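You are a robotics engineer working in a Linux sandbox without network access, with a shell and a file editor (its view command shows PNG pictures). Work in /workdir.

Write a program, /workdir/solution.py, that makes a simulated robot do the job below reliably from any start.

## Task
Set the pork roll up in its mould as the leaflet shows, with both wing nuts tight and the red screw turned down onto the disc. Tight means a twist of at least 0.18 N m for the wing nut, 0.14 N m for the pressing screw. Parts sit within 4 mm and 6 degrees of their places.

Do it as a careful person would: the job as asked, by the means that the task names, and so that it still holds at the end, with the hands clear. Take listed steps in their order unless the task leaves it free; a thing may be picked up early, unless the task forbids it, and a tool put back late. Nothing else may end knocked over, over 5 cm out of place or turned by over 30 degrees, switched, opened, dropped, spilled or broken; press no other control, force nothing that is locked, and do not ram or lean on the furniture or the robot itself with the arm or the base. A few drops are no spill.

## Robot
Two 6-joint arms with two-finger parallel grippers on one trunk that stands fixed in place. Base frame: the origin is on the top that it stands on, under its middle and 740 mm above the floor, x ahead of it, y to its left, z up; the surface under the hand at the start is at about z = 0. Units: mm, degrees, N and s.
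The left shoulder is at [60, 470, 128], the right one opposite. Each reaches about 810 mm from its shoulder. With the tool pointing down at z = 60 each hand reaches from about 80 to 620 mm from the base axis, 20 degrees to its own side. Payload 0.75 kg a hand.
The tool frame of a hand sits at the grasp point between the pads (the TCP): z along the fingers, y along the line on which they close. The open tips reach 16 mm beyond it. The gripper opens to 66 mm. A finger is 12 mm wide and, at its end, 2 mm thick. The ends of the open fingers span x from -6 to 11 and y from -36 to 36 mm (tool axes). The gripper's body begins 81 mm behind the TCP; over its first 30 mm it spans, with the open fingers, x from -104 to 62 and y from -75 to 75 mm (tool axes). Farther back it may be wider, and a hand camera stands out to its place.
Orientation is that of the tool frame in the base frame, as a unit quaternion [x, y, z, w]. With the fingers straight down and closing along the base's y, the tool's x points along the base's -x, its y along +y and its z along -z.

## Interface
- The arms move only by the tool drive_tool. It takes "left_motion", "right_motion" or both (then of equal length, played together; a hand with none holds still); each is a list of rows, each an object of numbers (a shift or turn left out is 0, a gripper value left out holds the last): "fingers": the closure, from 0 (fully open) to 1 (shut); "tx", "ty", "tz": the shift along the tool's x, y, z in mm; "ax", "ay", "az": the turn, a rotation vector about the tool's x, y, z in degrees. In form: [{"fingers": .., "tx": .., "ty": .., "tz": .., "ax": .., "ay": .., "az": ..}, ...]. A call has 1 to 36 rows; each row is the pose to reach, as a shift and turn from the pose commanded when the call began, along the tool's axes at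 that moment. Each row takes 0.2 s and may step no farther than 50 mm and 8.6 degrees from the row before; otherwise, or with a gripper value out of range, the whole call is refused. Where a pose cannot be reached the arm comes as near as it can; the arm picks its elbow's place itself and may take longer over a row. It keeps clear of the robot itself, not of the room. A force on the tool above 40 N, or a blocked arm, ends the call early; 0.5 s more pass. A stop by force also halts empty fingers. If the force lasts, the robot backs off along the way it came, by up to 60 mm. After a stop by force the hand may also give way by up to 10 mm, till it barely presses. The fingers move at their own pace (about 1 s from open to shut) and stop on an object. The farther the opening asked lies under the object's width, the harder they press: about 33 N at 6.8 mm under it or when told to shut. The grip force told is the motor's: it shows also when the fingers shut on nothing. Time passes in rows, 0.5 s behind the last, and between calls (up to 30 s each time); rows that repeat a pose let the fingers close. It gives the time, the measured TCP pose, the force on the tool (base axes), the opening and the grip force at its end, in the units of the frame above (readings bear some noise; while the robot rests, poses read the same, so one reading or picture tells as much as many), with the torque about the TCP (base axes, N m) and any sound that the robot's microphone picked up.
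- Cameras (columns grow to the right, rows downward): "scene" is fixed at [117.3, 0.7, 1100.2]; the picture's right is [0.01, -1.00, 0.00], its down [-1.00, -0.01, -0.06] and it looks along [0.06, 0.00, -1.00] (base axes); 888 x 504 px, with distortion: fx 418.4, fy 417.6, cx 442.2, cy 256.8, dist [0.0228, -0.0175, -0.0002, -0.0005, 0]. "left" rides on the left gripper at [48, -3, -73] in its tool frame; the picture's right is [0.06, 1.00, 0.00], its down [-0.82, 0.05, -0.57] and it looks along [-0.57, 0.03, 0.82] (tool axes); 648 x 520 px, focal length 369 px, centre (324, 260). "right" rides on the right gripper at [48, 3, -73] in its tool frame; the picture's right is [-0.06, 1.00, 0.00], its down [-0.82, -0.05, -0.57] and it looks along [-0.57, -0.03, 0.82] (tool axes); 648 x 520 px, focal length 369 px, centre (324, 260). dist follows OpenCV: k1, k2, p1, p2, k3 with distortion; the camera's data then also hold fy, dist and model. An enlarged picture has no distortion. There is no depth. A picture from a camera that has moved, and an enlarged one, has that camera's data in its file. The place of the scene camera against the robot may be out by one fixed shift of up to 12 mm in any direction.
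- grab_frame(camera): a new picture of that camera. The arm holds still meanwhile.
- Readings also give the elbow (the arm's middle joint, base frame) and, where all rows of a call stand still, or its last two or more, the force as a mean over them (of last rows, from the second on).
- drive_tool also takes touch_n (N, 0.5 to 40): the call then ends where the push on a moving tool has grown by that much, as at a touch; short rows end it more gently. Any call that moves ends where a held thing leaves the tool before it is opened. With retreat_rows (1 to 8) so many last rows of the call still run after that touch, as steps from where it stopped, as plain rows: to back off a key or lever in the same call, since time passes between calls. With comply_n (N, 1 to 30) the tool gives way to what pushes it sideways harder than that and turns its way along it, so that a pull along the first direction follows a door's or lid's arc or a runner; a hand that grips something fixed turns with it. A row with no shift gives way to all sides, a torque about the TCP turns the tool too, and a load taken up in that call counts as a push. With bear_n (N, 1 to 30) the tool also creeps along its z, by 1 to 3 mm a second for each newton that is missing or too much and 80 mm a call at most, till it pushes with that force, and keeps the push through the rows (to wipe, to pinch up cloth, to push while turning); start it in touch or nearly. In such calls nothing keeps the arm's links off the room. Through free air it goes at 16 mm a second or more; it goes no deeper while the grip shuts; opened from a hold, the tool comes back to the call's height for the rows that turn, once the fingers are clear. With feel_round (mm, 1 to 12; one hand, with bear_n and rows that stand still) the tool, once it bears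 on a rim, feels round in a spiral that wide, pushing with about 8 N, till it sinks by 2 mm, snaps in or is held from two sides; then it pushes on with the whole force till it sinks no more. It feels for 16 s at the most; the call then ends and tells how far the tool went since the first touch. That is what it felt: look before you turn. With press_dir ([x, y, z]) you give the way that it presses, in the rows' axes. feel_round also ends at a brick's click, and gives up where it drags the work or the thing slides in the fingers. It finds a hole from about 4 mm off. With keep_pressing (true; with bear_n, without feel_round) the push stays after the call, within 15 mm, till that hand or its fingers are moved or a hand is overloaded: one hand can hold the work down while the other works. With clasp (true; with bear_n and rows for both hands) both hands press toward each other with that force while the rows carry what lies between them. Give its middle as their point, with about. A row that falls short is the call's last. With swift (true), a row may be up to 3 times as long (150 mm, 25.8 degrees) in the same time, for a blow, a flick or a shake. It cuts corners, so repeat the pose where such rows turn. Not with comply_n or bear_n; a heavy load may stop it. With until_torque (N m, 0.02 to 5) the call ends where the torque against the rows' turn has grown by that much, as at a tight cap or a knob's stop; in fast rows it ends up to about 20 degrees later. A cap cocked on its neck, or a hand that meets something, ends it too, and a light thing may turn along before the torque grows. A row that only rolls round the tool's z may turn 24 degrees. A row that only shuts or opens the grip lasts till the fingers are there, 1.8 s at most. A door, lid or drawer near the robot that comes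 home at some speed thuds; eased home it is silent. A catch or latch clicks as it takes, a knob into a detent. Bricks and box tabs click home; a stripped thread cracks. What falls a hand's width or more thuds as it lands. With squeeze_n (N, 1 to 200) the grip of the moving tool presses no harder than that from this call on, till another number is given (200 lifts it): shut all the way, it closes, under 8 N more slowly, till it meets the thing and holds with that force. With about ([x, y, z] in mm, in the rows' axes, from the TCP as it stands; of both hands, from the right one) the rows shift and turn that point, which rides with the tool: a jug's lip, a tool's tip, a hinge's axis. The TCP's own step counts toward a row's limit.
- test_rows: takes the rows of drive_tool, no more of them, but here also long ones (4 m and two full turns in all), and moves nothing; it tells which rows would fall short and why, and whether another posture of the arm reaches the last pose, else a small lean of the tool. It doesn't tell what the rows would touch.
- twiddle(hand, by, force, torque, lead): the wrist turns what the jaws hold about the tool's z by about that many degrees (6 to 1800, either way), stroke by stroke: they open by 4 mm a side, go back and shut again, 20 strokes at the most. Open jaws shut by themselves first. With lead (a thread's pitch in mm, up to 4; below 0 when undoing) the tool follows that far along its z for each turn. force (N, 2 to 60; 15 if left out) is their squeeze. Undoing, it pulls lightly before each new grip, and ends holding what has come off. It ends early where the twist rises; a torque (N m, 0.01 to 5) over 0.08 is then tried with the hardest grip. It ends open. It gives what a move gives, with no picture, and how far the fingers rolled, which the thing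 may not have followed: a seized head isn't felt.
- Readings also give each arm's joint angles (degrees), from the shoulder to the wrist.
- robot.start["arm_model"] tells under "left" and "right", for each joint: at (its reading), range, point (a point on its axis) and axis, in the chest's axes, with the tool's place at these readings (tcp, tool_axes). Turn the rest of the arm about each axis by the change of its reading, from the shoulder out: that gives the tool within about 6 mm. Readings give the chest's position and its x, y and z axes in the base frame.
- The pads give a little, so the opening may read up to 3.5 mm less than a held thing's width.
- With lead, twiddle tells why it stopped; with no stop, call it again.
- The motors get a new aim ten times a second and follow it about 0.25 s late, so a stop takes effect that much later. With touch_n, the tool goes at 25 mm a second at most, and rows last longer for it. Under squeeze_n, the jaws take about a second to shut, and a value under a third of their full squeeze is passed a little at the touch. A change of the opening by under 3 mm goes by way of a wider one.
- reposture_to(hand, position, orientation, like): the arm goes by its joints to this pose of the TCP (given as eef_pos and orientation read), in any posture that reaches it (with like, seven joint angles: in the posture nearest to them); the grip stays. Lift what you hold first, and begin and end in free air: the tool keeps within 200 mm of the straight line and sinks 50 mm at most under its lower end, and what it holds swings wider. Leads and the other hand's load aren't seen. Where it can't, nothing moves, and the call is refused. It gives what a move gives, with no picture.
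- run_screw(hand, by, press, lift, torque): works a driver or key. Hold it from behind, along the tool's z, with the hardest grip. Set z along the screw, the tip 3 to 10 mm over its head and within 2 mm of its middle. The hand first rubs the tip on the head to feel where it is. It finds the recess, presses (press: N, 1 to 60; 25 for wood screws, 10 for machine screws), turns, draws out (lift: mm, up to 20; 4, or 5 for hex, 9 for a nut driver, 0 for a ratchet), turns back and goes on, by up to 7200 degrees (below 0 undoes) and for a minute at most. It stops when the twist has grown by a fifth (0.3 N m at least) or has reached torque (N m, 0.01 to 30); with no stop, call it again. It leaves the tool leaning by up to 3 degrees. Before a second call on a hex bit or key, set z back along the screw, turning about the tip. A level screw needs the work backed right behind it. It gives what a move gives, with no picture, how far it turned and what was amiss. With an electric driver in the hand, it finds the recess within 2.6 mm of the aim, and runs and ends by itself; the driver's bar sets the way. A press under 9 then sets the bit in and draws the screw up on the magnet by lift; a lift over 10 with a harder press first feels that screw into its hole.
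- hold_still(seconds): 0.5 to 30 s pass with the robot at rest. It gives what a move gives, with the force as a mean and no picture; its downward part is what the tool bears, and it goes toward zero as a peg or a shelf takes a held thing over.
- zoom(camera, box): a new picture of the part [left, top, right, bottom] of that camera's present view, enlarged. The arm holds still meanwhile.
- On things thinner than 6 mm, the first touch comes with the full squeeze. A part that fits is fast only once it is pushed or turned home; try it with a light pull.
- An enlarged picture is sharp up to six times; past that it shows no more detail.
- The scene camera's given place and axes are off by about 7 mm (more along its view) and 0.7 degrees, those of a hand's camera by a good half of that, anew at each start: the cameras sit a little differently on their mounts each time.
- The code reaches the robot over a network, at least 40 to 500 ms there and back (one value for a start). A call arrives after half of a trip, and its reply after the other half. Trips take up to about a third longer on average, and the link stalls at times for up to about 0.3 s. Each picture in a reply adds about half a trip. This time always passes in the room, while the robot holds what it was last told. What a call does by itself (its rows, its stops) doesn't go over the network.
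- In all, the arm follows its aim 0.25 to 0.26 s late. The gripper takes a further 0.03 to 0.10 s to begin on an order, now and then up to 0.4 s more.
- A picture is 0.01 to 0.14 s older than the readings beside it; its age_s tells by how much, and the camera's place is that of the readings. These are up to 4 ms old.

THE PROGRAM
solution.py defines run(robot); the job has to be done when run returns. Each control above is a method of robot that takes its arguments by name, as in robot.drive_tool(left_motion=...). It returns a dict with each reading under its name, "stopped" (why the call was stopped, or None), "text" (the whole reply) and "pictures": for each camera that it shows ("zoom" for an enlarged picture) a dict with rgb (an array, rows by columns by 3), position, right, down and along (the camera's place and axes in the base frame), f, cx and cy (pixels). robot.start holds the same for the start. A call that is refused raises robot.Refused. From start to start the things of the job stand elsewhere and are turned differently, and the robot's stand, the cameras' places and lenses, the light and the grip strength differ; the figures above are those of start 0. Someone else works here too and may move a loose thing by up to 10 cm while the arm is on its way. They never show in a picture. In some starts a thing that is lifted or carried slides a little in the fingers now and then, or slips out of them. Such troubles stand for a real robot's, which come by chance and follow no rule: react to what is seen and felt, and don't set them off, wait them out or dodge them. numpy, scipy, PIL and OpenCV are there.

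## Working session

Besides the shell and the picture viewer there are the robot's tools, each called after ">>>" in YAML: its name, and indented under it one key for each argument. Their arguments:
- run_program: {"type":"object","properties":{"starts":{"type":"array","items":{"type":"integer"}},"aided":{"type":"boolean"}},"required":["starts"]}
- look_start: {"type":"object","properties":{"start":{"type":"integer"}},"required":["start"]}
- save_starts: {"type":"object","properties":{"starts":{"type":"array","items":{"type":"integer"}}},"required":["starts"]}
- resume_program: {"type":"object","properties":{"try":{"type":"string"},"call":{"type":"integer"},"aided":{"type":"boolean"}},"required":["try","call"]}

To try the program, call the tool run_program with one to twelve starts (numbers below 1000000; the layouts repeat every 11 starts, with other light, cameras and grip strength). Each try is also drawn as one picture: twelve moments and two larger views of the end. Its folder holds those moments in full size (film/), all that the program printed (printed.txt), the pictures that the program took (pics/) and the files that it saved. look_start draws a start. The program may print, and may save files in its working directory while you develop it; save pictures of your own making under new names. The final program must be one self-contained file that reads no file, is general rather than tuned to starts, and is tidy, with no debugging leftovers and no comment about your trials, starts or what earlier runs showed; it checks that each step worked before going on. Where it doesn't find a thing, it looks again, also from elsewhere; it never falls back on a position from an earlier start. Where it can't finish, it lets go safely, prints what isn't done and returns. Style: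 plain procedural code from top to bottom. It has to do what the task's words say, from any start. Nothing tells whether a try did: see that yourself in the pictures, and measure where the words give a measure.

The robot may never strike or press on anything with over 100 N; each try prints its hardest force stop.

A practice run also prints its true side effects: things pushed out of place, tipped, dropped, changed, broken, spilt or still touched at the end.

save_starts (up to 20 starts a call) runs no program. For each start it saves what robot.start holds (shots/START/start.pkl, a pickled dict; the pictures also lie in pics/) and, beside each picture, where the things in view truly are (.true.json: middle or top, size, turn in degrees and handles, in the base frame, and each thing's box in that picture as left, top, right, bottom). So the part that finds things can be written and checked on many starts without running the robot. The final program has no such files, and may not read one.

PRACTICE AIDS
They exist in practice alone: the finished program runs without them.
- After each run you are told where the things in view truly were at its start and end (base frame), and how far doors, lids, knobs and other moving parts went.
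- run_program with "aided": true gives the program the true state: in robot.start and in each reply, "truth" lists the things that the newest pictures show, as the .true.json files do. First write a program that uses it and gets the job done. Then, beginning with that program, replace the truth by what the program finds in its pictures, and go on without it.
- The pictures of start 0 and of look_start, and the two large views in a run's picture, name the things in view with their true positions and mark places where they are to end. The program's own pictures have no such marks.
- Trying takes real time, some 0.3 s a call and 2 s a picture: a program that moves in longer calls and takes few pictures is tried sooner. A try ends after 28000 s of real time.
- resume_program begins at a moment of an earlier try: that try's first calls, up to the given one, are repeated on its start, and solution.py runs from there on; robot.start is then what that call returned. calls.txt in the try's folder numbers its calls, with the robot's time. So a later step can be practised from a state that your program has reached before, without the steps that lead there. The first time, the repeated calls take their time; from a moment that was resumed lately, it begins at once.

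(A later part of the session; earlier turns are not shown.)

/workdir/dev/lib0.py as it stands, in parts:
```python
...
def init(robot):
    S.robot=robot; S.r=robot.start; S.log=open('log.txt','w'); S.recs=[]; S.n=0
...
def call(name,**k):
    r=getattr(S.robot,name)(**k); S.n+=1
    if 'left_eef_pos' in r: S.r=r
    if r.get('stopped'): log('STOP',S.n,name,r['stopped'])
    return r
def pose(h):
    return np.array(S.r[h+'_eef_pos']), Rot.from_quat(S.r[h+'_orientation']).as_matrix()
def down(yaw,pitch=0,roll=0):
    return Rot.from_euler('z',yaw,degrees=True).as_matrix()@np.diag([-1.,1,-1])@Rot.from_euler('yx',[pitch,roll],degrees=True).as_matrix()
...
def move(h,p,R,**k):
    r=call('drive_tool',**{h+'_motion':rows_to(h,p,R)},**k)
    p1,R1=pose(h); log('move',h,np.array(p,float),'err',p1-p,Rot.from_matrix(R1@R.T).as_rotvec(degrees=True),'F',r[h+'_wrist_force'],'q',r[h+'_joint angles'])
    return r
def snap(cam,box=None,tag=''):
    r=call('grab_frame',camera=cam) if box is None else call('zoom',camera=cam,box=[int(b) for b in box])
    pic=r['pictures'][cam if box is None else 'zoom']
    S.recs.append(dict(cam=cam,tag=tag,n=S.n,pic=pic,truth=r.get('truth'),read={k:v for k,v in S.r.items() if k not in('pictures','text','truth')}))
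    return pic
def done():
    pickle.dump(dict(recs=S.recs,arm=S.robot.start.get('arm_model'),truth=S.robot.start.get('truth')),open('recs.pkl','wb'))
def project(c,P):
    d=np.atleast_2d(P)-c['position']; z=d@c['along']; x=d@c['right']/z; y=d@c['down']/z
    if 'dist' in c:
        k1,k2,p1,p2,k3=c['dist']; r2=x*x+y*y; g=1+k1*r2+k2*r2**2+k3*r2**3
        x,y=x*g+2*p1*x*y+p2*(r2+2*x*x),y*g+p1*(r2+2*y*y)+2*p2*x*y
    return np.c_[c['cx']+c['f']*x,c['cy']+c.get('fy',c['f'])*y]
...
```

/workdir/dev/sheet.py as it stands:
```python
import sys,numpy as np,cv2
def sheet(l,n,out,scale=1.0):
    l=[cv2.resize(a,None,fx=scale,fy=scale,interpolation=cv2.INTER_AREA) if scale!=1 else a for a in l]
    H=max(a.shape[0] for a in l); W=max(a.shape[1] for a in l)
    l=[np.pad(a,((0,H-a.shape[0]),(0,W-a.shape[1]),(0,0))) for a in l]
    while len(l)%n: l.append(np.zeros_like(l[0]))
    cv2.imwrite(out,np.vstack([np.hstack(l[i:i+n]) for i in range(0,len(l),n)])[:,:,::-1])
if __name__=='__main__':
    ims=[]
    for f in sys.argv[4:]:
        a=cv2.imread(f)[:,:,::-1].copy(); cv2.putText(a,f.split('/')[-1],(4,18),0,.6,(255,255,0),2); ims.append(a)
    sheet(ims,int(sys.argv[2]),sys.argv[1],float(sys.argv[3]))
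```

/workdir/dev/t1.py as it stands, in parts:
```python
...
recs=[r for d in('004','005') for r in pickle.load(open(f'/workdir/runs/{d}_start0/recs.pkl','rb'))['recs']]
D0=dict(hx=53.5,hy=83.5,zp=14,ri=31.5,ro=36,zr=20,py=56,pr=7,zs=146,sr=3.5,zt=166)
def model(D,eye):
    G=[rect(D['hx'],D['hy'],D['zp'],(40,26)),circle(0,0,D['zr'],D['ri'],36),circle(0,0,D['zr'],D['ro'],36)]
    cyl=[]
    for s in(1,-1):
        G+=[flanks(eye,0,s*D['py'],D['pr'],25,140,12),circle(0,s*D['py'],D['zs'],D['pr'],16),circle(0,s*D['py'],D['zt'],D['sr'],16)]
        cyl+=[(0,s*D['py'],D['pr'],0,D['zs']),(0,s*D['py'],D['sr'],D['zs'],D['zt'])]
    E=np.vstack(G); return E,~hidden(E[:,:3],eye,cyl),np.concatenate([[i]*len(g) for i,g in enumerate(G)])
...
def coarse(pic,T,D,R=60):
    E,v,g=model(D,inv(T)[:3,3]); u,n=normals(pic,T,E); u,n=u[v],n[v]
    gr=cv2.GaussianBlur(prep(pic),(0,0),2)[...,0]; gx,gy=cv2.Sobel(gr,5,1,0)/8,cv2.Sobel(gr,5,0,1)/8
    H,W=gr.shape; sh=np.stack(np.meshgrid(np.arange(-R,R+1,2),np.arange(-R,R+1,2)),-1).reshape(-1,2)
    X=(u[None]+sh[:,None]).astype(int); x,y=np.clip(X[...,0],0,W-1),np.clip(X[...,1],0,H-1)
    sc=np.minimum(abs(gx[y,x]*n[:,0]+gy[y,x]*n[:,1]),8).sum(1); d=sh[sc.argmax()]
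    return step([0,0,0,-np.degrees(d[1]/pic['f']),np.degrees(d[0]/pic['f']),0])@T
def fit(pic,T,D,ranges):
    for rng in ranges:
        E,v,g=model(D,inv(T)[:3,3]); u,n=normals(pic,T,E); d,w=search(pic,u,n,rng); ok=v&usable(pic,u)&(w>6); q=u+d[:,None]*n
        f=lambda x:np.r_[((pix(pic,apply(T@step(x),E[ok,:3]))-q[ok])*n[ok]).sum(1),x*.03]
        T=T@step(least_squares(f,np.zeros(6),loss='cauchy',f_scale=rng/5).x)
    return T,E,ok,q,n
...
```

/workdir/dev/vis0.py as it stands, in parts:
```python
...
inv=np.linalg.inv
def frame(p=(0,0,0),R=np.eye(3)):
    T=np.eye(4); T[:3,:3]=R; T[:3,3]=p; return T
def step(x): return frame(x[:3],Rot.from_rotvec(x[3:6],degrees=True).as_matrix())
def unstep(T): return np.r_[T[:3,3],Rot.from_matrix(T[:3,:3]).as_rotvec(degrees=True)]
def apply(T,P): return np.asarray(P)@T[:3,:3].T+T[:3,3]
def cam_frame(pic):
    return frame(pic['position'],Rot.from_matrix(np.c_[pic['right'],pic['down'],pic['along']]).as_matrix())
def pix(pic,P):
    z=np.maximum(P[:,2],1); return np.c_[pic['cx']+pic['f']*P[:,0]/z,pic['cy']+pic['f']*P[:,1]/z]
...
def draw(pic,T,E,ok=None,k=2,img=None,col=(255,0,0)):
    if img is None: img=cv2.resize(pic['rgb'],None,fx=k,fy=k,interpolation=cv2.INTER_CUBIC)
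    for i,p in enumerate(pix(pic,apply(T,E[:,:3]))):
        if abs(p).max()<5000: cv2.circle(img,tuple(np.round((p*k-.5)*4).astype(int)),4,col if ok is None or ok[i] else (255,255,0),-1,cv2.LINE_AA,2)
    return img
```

View /workdir/v/a.png

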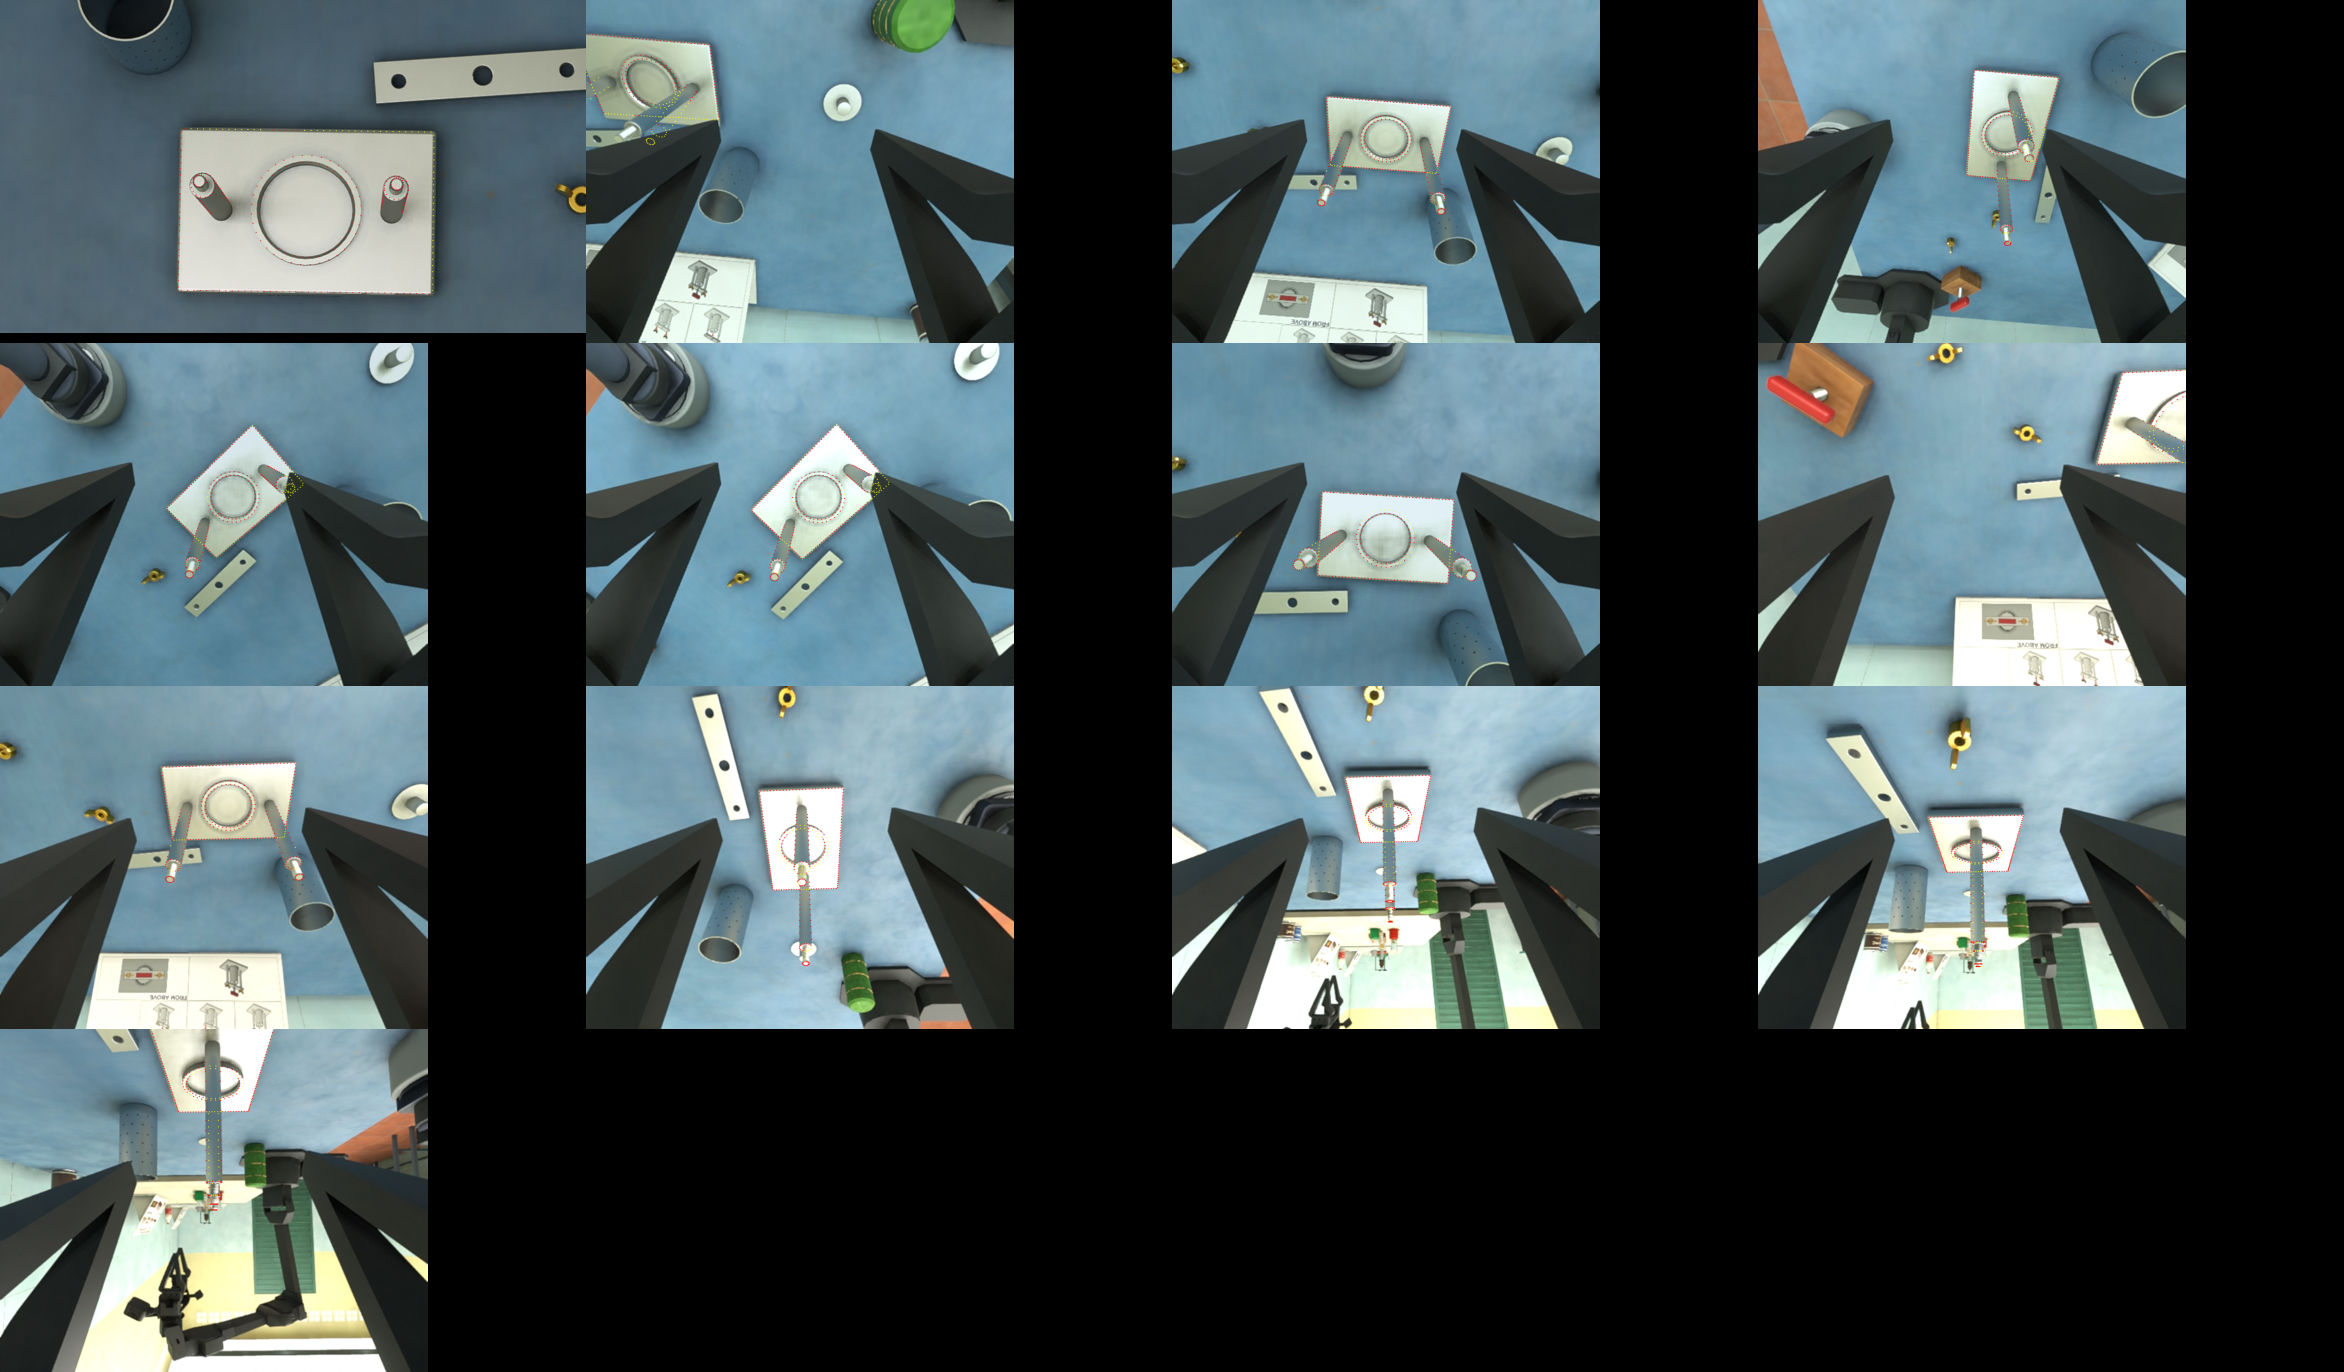

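```bash
cd /workdir/dev; cat > kin0.py <<'E'
import numpy as np
from scipy.spatial.transform import Rotation as Rot
def rx(a): return Rot.from_euler('x',a,degrees=True).as_matrix()
def ry(a): return Rot.from_euler('y',a,degrees=True).as_matrix()
def rz(a): return Rot.from_euler('z',a,degrees=True).as_matrix()
SG={'left':-1,'right':1}
LO=np.array([-175,-104,2,-175,-105,-175.]); HI=np.array([175,70,178,175,126,175.])
def chain(h,q):
    s=SG[h]; p=np.array([60,-470*s,128.]); R=rz(s*q[0]); P=[p,p]; A=[s*R[:,2],R[:,1]]
    R=R@ry(q[1]); p=p+R@[60,0,300]; P.append(p); A.append(R[:,1])
    R=R@ry(q[2]); p=p+R@[0,0,300]; P.append(p); A.append(s*R[:,2])
    R=R@rz(s*q[3]); P.append(p); A.append(R[:,1])
    R=R@ry(q[4]); P.append(p); A.append(s*R[:,2])
    R=R@rz(s*q[5]); T=np.eye(4); T[:3,:3]=R; T[:3,3]=p+200*R[:,2]
    return T,np.array(P),np.array(A)
def ik(h,p,R):
    s=SG[h]; w=np.array(p)-200*R[:,2]-[60,-470*s,128]; a=np.degrees(np.arctan2(w[1],w[0])); r=np.hypot(*w[:2]); d=np.hypot(r,w[2]); L=np.hypot(60,300)
    if d>L+300: return None
    b=np.degrees(np.arccos((L*L+d*d-300**2)/(2*L*d))); e=180-np.degrees(np.arccos((L*L+300**2-d*d)/(2*L*300)))
    q2=np.degrees(np.arctan2(r,w[2]))-b-11.31; q3=e+11.31
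    u=Rot.from_matrix((rz(a)@ry(q2+q3)).T@R).as_euler('ZYZ',degrees=True)
    return np.array([s*a,q2,q3,s*u[0],u[1],s*u[2]])
def okq(q,m=3): return q is not None and (q>LO+m).all() and (q<HI-m).all() and q[2]>25
def getq(read,h): return np.delete(read[h+'_joint angles'],2)
if __name__=='__main__':
    import pickle
    np.set_printoptions(precision=2, suppress=True, linewidth=170)
    for r in pickle.load(open('/workdir/runs/004_start0/recs.pkl','rb'))['recs'][8:]:
        h=r['cam']; q=getq(r['read'],h); T=chain(h,q)[0]; R=Rot.from_quat(r['read'][h+'_orientation']).as_matrix()
        print(h,T[:3,3]-r['read'][h+'_eef_pos'],Rot.from_matrix(T[:3,:3]@R.T).as_rotvec(degrees=True),ik(h,r['read'][h+'_eef_pos'],R),q)
E
python3 kin0.py; cd ..; cat > solution.py <<'E'
import sys; sys.path.insert(0,'/workdir/dev')
from lib0 import *
from kin0 import *
def run(robot):
    init(robot)
    B=[np.array(t['centre']) for t in robot.start['truth'] if t['name']=='mould base'][0]; B[2]=0
    box=np.array([[x,y,0] for x in(-55,55) for y in(-85,85)]+[[0,56,166],[0,-56,166]])+B
    rng=np.random.default_rng(1)
    move('left',[350,400,270],down(0)); move('right',[350,-400,270],down(0))
    for h in('left','right'):
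        s=-SG[h]; k=0; last=np.array([350,400*s,270.])
        while k<16:
            p=np.array([rng.uniform(120,400),s*rng.uniform(-50,450),rng.uniform(215,290)])
            if np.hypot(*(p-B)[:2])<60: continue
            yaw=np.degrees(np.arctan2(*(B-p)[[1,0]]))+rng.uniform(-8,8)
            if abs(yaw)>135: continue
            R=down(yaw,rng.uniform(-15,15)*(k%2),rng.uniform(-10,10)*(k%2))
            if not okq(ik(h,p,R),6): continue
            c=p+R@[48,0,-73]; a=R@[-.57,0,.82]; v=B+[0,0,80]-c
            if v@a/np.linalg.norm(v)<np.cos(np.radians(20)): continue
            p0,R0=pose(h); y0=np.degrees(np.arctan2(-R0[1,0],-R0[0,0]))
            if abs(yaw-y0)>120: move(h,(p+p0)/2,down((yaw+y0)/2))
            move(h,p,R); call('hold_still',seconds=.5); k+=1
            pic=snap(h,tag='base'); u=project(pic,box); c=(u.min(0)+u.max(0))/2; w=min(600,max(np.ptp(u[:,0])+70,(np.ptp(u[:,1])+70)*648/520)); hh=w*520/648
            c=np.clip(c,[w/2,hh/2],[648-w/2,520-hh/2])
            snap(h,[c[0]-w/2,c[1]-hh/2,c[0]+w/2,c[1]+hh/2],'basez')
        move(h,[350,400*s,270],down(0))
    done()
E
```

```text
left [ 0.31 -0.5  -0.01] [-0.09  0.04  0.01] [ 58.56 -19.07 103.96  -0.88  94.57  58.14] [ 58.5 -19.  103.9  -0.8  94.5  58.1]
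left [ 0.24 -0.46 -0.5 ] [-0.04 -0.   -0.02] [ 79.32  16.44  62.19  -0.5  101.51  79.34] [ 79.3  16.5  62.2  -0.5 101.4  79.3]
left [ 0.14 -0.53  0.12] [ 0.02 -0.03 -0.03] [ 66.36  -2.51  87.05  -0.26  96.05 -23.5 ] [ 66.4  -2.4  86.9  -0.3  96.1 -23.5]
left [ 0.33 -0.17 -0.71] [ 0.    0.07 -0.1 ] [ 67.74  29.94  41.35   8.89 125.76  24.65] [ 67.7  30.   41.4   8.9 125.7  24.5]
left [ 0.14  0.   -0.53] [ 0.01  0.13 -0.07] [ 67.75  30.18  41.81   8.41 125.54  23.61] [ 67.7  30.2  41.9   8.5 125.5  23.5]
left [ 0.09 -0.09 -0.07] [-0.07  0.09 -0.07] [ 60.83  29.46  53.73  27.62 111.39  67.51] [ 60.8  29.5  53.7  27.7 111.4  67.4]
right [ 0.07  0.31 -0.05] [ 0.03 -0.05  0.03] [ 63.16 -10.92  96.11  -0.57  95.16  63.  ] [ 63.2 -10.9  96.1  -0.6  95.1  63. ]
right [-0.49  0.28 -0.64] [ 0.01 -0.01  0.11] None [ 80.2  44.1  13.7  -0.7 122.2  79.6]
right [ 0.66  0.25 -0.38] [-0.08 -0.02  0.01] [ 64.54  11.25  70.63   0.06  98.95 -25.05] [ 64.5  11.4  70.5   0.   99.  -25.1]
right [0.47 0.47 0.02] [-0.09 -0.02  0.12] [ 42.87 -20.38 120.99  25.18  60.32 -56.55] [ 42.9 -20.2 120.8  25.1  60.4 -56.6]
right [0.52 0.48 0.34] [-0.08 -0.15  0.11] [ 43.42 -16.29 130.79  30.31  47.18 -63.87] [ 43.5 -16.2 130.6  30.1  47.2 -63.8]
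```

>>> run_program:
  starts: [0,4,6]
  aided: true

```text
start 0: the program ran to its end; ended at 132 s after 133 calls; force stops 0; side effects: none; picture: runs/006_start0/film.png
truly, at the start (base frame, mm): mould tube middle [361.0, 149.0, 55.0], turned -126.0 degrees; wrapped pork roll middle [143.0, 337.0, 50.0], turned -74.0 degrees; pressing disc middle [248.0, 297.0, 13.0], turned -60.0 degrees; mould crossbar middle [333.0, -76.0, 5.0], turned -85.0 degrees; wing nut middle [251.0, -142.0, 12.0], turned -112.0 degrees; wing nut middle [162.0, -237.0, 12.0], turned -79.0 degrees; pressing screw middle [193.0, -375.0, 44.0], turned -128.0 degrees; mould base middle [240.0, 40.0, 83.0], turned -90.0 degrees; screw block middle [193.0, -375.0, 18.0], turned -128.0 degrees; leaflet middle [706.0, -51.0, 133.0], turned -91.0 degrees
truly, at the end (base frame, mm): mould tube middle [361.0, 149.0, 55.0], turned -126.0 degrees; wrapped pork roll middle [143.0, 337.0, 50.0], turned -74.0 degrees; pressing disc middle [248.0, 297.0, 13.0], turned -60.0 degrees; mould crossbar middle [333.0, -76.0, 5.0], turned -85.0 degrees; wing nut middle [251.0, -142.0, 12.0], turned -112.0 degrees; wing nut middle [162.0, -237.0, 12.0], turned -79.0 degrees; pressing screw middle [193.0, -375.0, 44.0], turned -128.0 degrees; screw block middle [193.0, -375.0, 18.0], turned -128.0 degrees; mould base middle [240.0, 40.0, 83.0], turned -90.0 degrees

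start 4: the program ran to its end; ended at 128 s after 137 calls; force stops 0; side effects: none; picture: runs/006_start4/film.png
truly, at the start (base frame, mm): mould tube middle [348.0, 158.0, 55.0], turned -122.0 degrees; wrapped pork roll middle [145.0, 249.0, 50.0], turned -92.0 degrees; pressing disc middle [139.0, 352.0, 13.0], turned -75.0 degrees; mould crossbar middle [131.0, -204.0, 5.0], turned -70.0 degrees; wing nut middle [339.0, -206.0, 12.0], turned -81.0 degrees; wing nut middle [200.0, -354.0, 12.0], turned -83.0 degrees; pressing screw middle [314.0, -455.0, 44.0], turned -117.0 degrees; mould base middle [240.0, -60.0, 83.0], turned -90.0 degrees; screw block middle [314.0, -455.0, 18.0], turned -117.0 degrees; leaflet middle [698.0, -21.0, 133.0], turned -85.0 degrees
truly, at the end (base frame, mm): mould tube middle [348.0, 158.0, 55.0], turned -122.0 degrees; wrapped pork roll middle [145.0, 249.0, 50.0], turned -92.0 degrees; pressing disc middle [139.0, 352.0, 13.0], turned -75.0 degrees; mould crossbar middle [131.0, -204.0, 5.0], turned -70.0 degrees; wing nut middle [339.0, -206.0, 12.0], turned -81.0 degrees; wing nut middle [200.0, -354.0, 12.0], turned -83.0 degrees; pressing screw middle [314.0, -455.0, 44.0], turned -117.0 degrees; screw block middle [314.0, -455.0, 18.0], turned -117.0 degrees; mould base middle [240.0, -60.0, 83.0], turned -90.0 degrees

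start 6: the program ran to its end; ended at 135 s after 133 calls; force stops 0; side effects: none; picture: runs/006_start6/film.png
truly, at the start (base frame, mm): mould tube middle [144.0, 241.0, 55.0], turned -126.0 degrees; wrapped pork roll middle [323.0, 215.0, 50.0], turned -94.0 degrees; pressing disc middle [223.0, 373.0, 13.0], turned -86.0 degrees; mould crossbar middle [197.0, -195.0, 5.0], turned -93.0 degrees; wing nut middle [145.0, -97.0, 12.0], turned -68.0 degrees; wing nut middle [288.0, -164.0, 12.0], turned -104.0 degrees; pressing screw middle [263.0, -372.0, 44.0], turned -130.0 degrees; mould base middle [240.0, 40.0, 83.0], turned -90.0 degrees; screw block middle [263.0, -372.0, 18.0], turned -130.0 degrees; leaflet middle [671.0, 141.0, 133.0], turned -87.0 degrees
truly, at the end (base frame, mm): mould tube middle [144.0, 241.0, 55.0], turned -126.0 degrees; wrapped pork roll middle [323.0, 215.0, 50.0], turned -94.0 degrees; pressing disc middle [223.0, 373.0, 13.0], turned -86.0 degrees; mould crossbar middle [197.0, -195.0, 5.0], turned -93.0 degrees; wing nut middle [145.0, -97.0, 12.0], turned -68.0 degrees; wing nut middle [288.0, -164.0, 12.0], turned -104.0 degrees; pressing screw middle [263.0, -372.0, 44.0], turned -130.0 degrees; screw block middle [263.0, -372.0, 18.0], turned -130.0 degrees; leaflet middle [671.0, 141.0, 133.0], turned -87.0 degrees; mould base middle [240.0, 40.0, 83.0], turned -90.0 degrees
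```

```bash
cd /workdir/dev; ls ../runs; cat > t2.py <<'E'
from t1 import *
import glob
B0={}
obs=[]
for d in sorted(glob.glob('/workdir/runs/00[678]_*')):
    dd=pickle.load(open(d+'/recs.pkl','rb')); c=[t['centre'] for t in dd['truth'] if t['name']=='mould base'][0]; B=frame([c[0],c[1],0])
    for r in dd['recs']:
        pic=r['pic']
        if r['tag']=='base':
            T=coarse(pic,inv(cam_frame(pic))@B,D0); T,E,ok,q,n=fit(pic,T,D0,[14,10,8,6,4,3]); T1=T
        else:
            T,E,ok,q,n=fit(pic,T,D0,[6,4,3]); C=B@inv(T)
            res=((pix(pic,apply(T,E[ok,:3]))-q[ok])*n[ok]).sum(1)
            print(d[-6:],r['cam'],r['n'],int(pic['f']),ok.sum(),(abs(res)<1).sum(),C[:3,3]-pic['position'],unstep(C@inv(cam_frame(pic)))[3:],unstep(T1@inv(T)))
            obs.append(dict(pic={k:v for k,v in pic.items() if k not in('img','dark')},T=T,read=r['read'],h=r['cam'],B=B,run=d,good=(abs(res)<1).sum()))
pickle.dump(obs,open('obs.pkl','wb'))
E
python3 t2.py | awk 'NR%3==0'
```

```text
002_start0
003_start0
004_start0
005_start0
006_start0
006_start4
006_start6
start0 left 14 663 282 173 [-4.25 -1.56  0.52] [-3.18  0.87  0.51] [-0.1  -1.24  0.66 -0.13  0.02 -0.01]
start0 left 26 599 282 172 [-1.55  1.58  0.85] [-2.58  2.24  0.06] [ 0.48 -0.58  0.54 -0.07 -0.1  -0.13]
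start0 left 38 535 284 189 [-3.68  1.94  5.84] [-2.23  3.11  0.4 ] [-0.21  0.3   0.09  0.07  0.05 -0.01]
start0 left 51 654 276 186 [-3.78  0.99  2.25] [-3.12  0.64  0.55] [-1.3  -0.1   1.08  0.    0.14 -0.19]
start0 left 63 782 291 200 [-4.54  1.82  6.7 ] [-1.99  3.06  0.04] [ 0.48 -0.86  1.21 -0.08 -0.06  0.11]
start0 right 76 552 266 161 [ 3.12  2.16 -6.96] [-0.93 -0.85  1.39] [ 0.18 -0.69 -0.22 -0.07 -0.06  0.02]
start0 right 88 554 280 188 [ 1.72  0.38 -6.58] [-0.88 -0.74  1.26] [ 0.41 -0.6  -0.85 -0.09 -0.09  0.04]
start0 right 100 684 277 206 [ 2.66  3.84 -4.29] [-1.27 -0.87  1.22] [ 1.14  0.19 -0.76  0.04 -0.18 -0.08]
start0 right 112 614 273 224 [ 1.77  1.56 -4.47] [-0.94 -0.73  1.28] [ 0.   -0.22 -1.31  0.02 -0.04 -0.06]
start0 right 124 514 266 227 [ 2.55  1.06 -5.06] [-0.97 -0.43  1.25] [-0.3  -0.07 -0.46  0.01  0.01 -0.07]
start4 left 7 618 261 182 [-6.32 -1.26 -2.8 ] [-0.73  0.45  0.69] [-0.67 -0.56  0.48 -0.06  0.07  0.  ]
start4 left 19 776 226 188 [-9.63 -6.08 -3.18] [-1.   -0.    0.94] [-0.33 -1.73  3.62 -0.25  0.02 -0.12]
start4 left 31 541 252 169 [-2.76 -4.22 -2.12] [-0.22  0.57  0.73] [ 0.66 -1.26  0.47 -0.17 -0.1   0.  ]
start4 left 43 587 274 187 [-3.21 -4.98  0.03] [0.1  0.57 0.73] [ 0.28  0.03  0.06  0.05 -0.04 -0.  ]
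start4 left 55 575 265 169 [-6.16 -2.2  -2.9 ] [-0.58  0.4   0.9 ] [-0.94 -0.36 -0.48 -0.01  0.18 -0.02]
start4 left 67 599 285 224 [-5.02 -2.92 -3.47] [-0.48  0.46  0.7 ] [ 0.14 -1.05  1.08 -0.13 -0.07 -0.17]
start4 right 82 527 295 223 [0.83 9.57 2.54] [ 0.53  0.47 -3.55] [ 0.47 -0.22  0.47  0.01 -0.1  -0.15]
start4 right 95 565 280 183 [-4.12  7.8   3.38] [ 0.26  0.31 -3.68] [-0.43  0.25  0.49  0.07  0.08 -0.04]
start4 right 107 548 245 173 [ 0.33 -9.67  4.32] [ 0.87 -0.32 -3.5 ] [-0.05 -0.31 -0.93 -0.03  0.01  0.03]
start4 right 120 560 242 173 [-5.39 -4.42  1.42] [ 0.85 -0.29 -3.5 ] [-0.07  0.37  1.12  0.04  0.07  0.08]
start4 right 132 694 275 209 [-4.08 -5.44  1.76] [ 0.79 -0.31 -3.56] [-0.21 -0.42 -0.06 -0.01  0.04  0.07]
start6 left 10 508 289 192 [5.65 0.81 1.68] [0.04 4.57 1.94] [-0.1  -0.79  0.62 -0.13  0.01 -0.03]
start6 left 22 496 272 178 [4.13 0.48 2.21] [-0.39  4.71  1.95] [ 0.23 -0.23 -0.05  0.01 -0.09  0.04]
start6 left 34 549 295 197 [6.52 1.2  3.05] [-0.07  4.7   1.7 ] [-0.03 -0.37  0.21 -0.03  0.01 -0.05]
start6 left 47 525 285 171 [ 1.14  3.56 -1.77] [-1.32  4.18  1.56] [ 0.08 -0.49  0.1  -0.05 -0.01 -0.08]
start6 left 59 575 287 199 [ 4.46  3.03 -2.97] [-0.96  4.37  1.08] [ 0.33 -0.29  0.53 -0.05 -0.07 -0.1 ]
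start6 right 72 549 292 175 [ 1.46  2.43 -2.42] [-0.01  2.59 -1.75] [-0.02 -0.77  0.28 -0.12  0.02  0.07]
start6 right 84 549 245 176 [-4.18 -2.9  -2.48] [ 1.16  1.63 -1.97] [-0.6  -0.7  -1.05 -0.11  0.05  0.03]
start6 right 96 622 294 177 [ 0.9   2.26 -0.73] [-0.1   2.32 -1.02] [-0.16  0.54 -0.42  0.15  0.01  0.06]
start6 right 108 534 270 189 [-5.51 -1.82 -1.79] [ 0.67  1.74 -2.03] [-0.42 -0.07 -0.37 -0.09  0.03  0.08]
start6 right 120 641 278 227 [-4.75 -1.61 -1.38] [ 0.83  1.46 -1.49] [-0.7  -0.15 -1.64 -0.01  0.09  0.02]
start6 right 132 607 274 200 [-6.81  2.03 -1.85] [ 0.71  1.56 -2.2 ] [ 0.33 -0.41 -0.92 -0.03 -0.11 -0.09]
```

```bash
cd /workdir/dev; cat > t3.py <<'E'
from t1 import *
obs=pickle.load(open('obs.pkl','rb'))
D=dict(D0); keys=['hx','hy','zp','ri','ro','zr','pr','zs','sr']
for it in range(8):
    H=np.zeros((len(keys),)*2); b=np.zeros(len(keys)); tot=0
    for o in obs[::2]:
        pic=o['pic']; T,E,ok,q,n=fit(pic,o['T'],D,[5 if it<4 else 3]); o['T']=T; eye=inv(T)[:3,3]
        def f(x):
            DD=dict(D); DD.update({k:D[k]+v for k,v in zip(keys,x[6:])})
            return ((pix(pic,apply(T@step(x[:6]),model(DD,eye)[0][ok,:3]))-q[ok])*n[ok]).sum(1)
        r=f(np.zeros(6+len(keys))); J=np.array([(f(e*.01)-r)/.01 for e in np.eye(6+len(keys))]).T; w=1/(1+(r/.7)**2)
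        A=J.T@(J*w[:,None]); g=J.T@(w*r); K=A[6:,:6]@inv(A[:6,:6]); H+=A[6:,6:]-K@A[:6,6:]; b+=g[6:]-K@g[:6]; tot+=(abs(r)<.7).sum()
    dx=-np.linalg.solve(H,b)*1.5
    for k,v in zip(keys,dx): D[k]+=v
    print(tot,{k:round(float(v),2) for k,v in D.items()})
pickle.dump(D,open('D.pkl','wb'))
ims=[]
for o in (obs[4],obs[22],obs[50],obs[70]):
    T,E,ok,q,n=fit(o['pic'],o['T'],D,[3]); a=draw(o['pic'],T,E,ok,k=2); u=pix(o['pic'],apply(T,[[0,0,70]]))[0]*2; x,y=int(max(0,u[0]-400)),int(max(0,u[1]-380)); ims.append(a[y:y+760,x:x+800])
sheet(ims,2,'../v/a.png',1)
E
python3 t3.py
```

```text
7314 {'hx': 54.1, 'hy': 84.15, 'zp': 12.76, 'ri': 31.82, 'ro': 36.05, 'zr': 19.21, 'py': 56.0, 'pr': 7.4, 'zs': 146.57, 'sr': 3.06, 'zt': 166.0}
9081 {'hx': 54.13, 'hy': 84.16, 'zp': 13.24, 'ri': 31.94, 'ro': 35.9, 'zr': 19.84, 'py': 56.0, 'pr': 7.41, 'zs': 146.68, 'sr': 2.96, 'zt': 166.0}
9636 {'hx': 54.14, 'hy': 84.15, 'zp': 13.43, 'ri': 32.07, 'ro': 35.94, 'zr': 20.56, 'py': 56.0, 'pr': 7.42, 'zs': 146.68, 'sr': 2.99, 'zt': 166.0}
10117 {'hx': 54.15, 'hy': 84.16, 'zp': 13.48, 'ri': 32.18, 'ro': 36.01, 'zr': 21.02, 'py': 56.0, 'pr': 7.42, 'zs': 146.67, 'sr': 2.99, 'zt': 166.0}
11040 {'hx': 54.15, 'hy': 84.16, 'zp': 13.56, 'ri': 32.26, 'ro': 36.03, 'zr': 21.48, 'py': 56.0, 'pr': 7.41, 'zs': 146.66, 'sr': 2.97, 'zt': 166.0}
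11202 {'hx': 54.14, 'hy': 84.16, 'zp': 13.68, 'ri': 32.23, 'ro': 36.01, 'zr': 21.56, 'py': 56.0, 'pr': 7.41, 'zs': 146.66, 'sr': 2.98, 'zt': 166.0}
11244 {'hx': 54.14, 'hy': 84.16, 'zp': 13.75, 'ri': 32.22, 'ro': 36.0, 'zr': 21.63, 'py': 56.0, 'pr': 7.41, 'zs': 146.66, 'sr': 2.98, 'zt': 166.0}
11268 {'hx': 54.14, 'hy': 84.15, 'zp': 13.79, 'ri': 32.22, 'ro': 36.0, 'zr': 21.67, 'py': 56.0, 'pr': 7.41, 'zs': 146.66, 'sr': 2.98, 'zt': 166.0}
```

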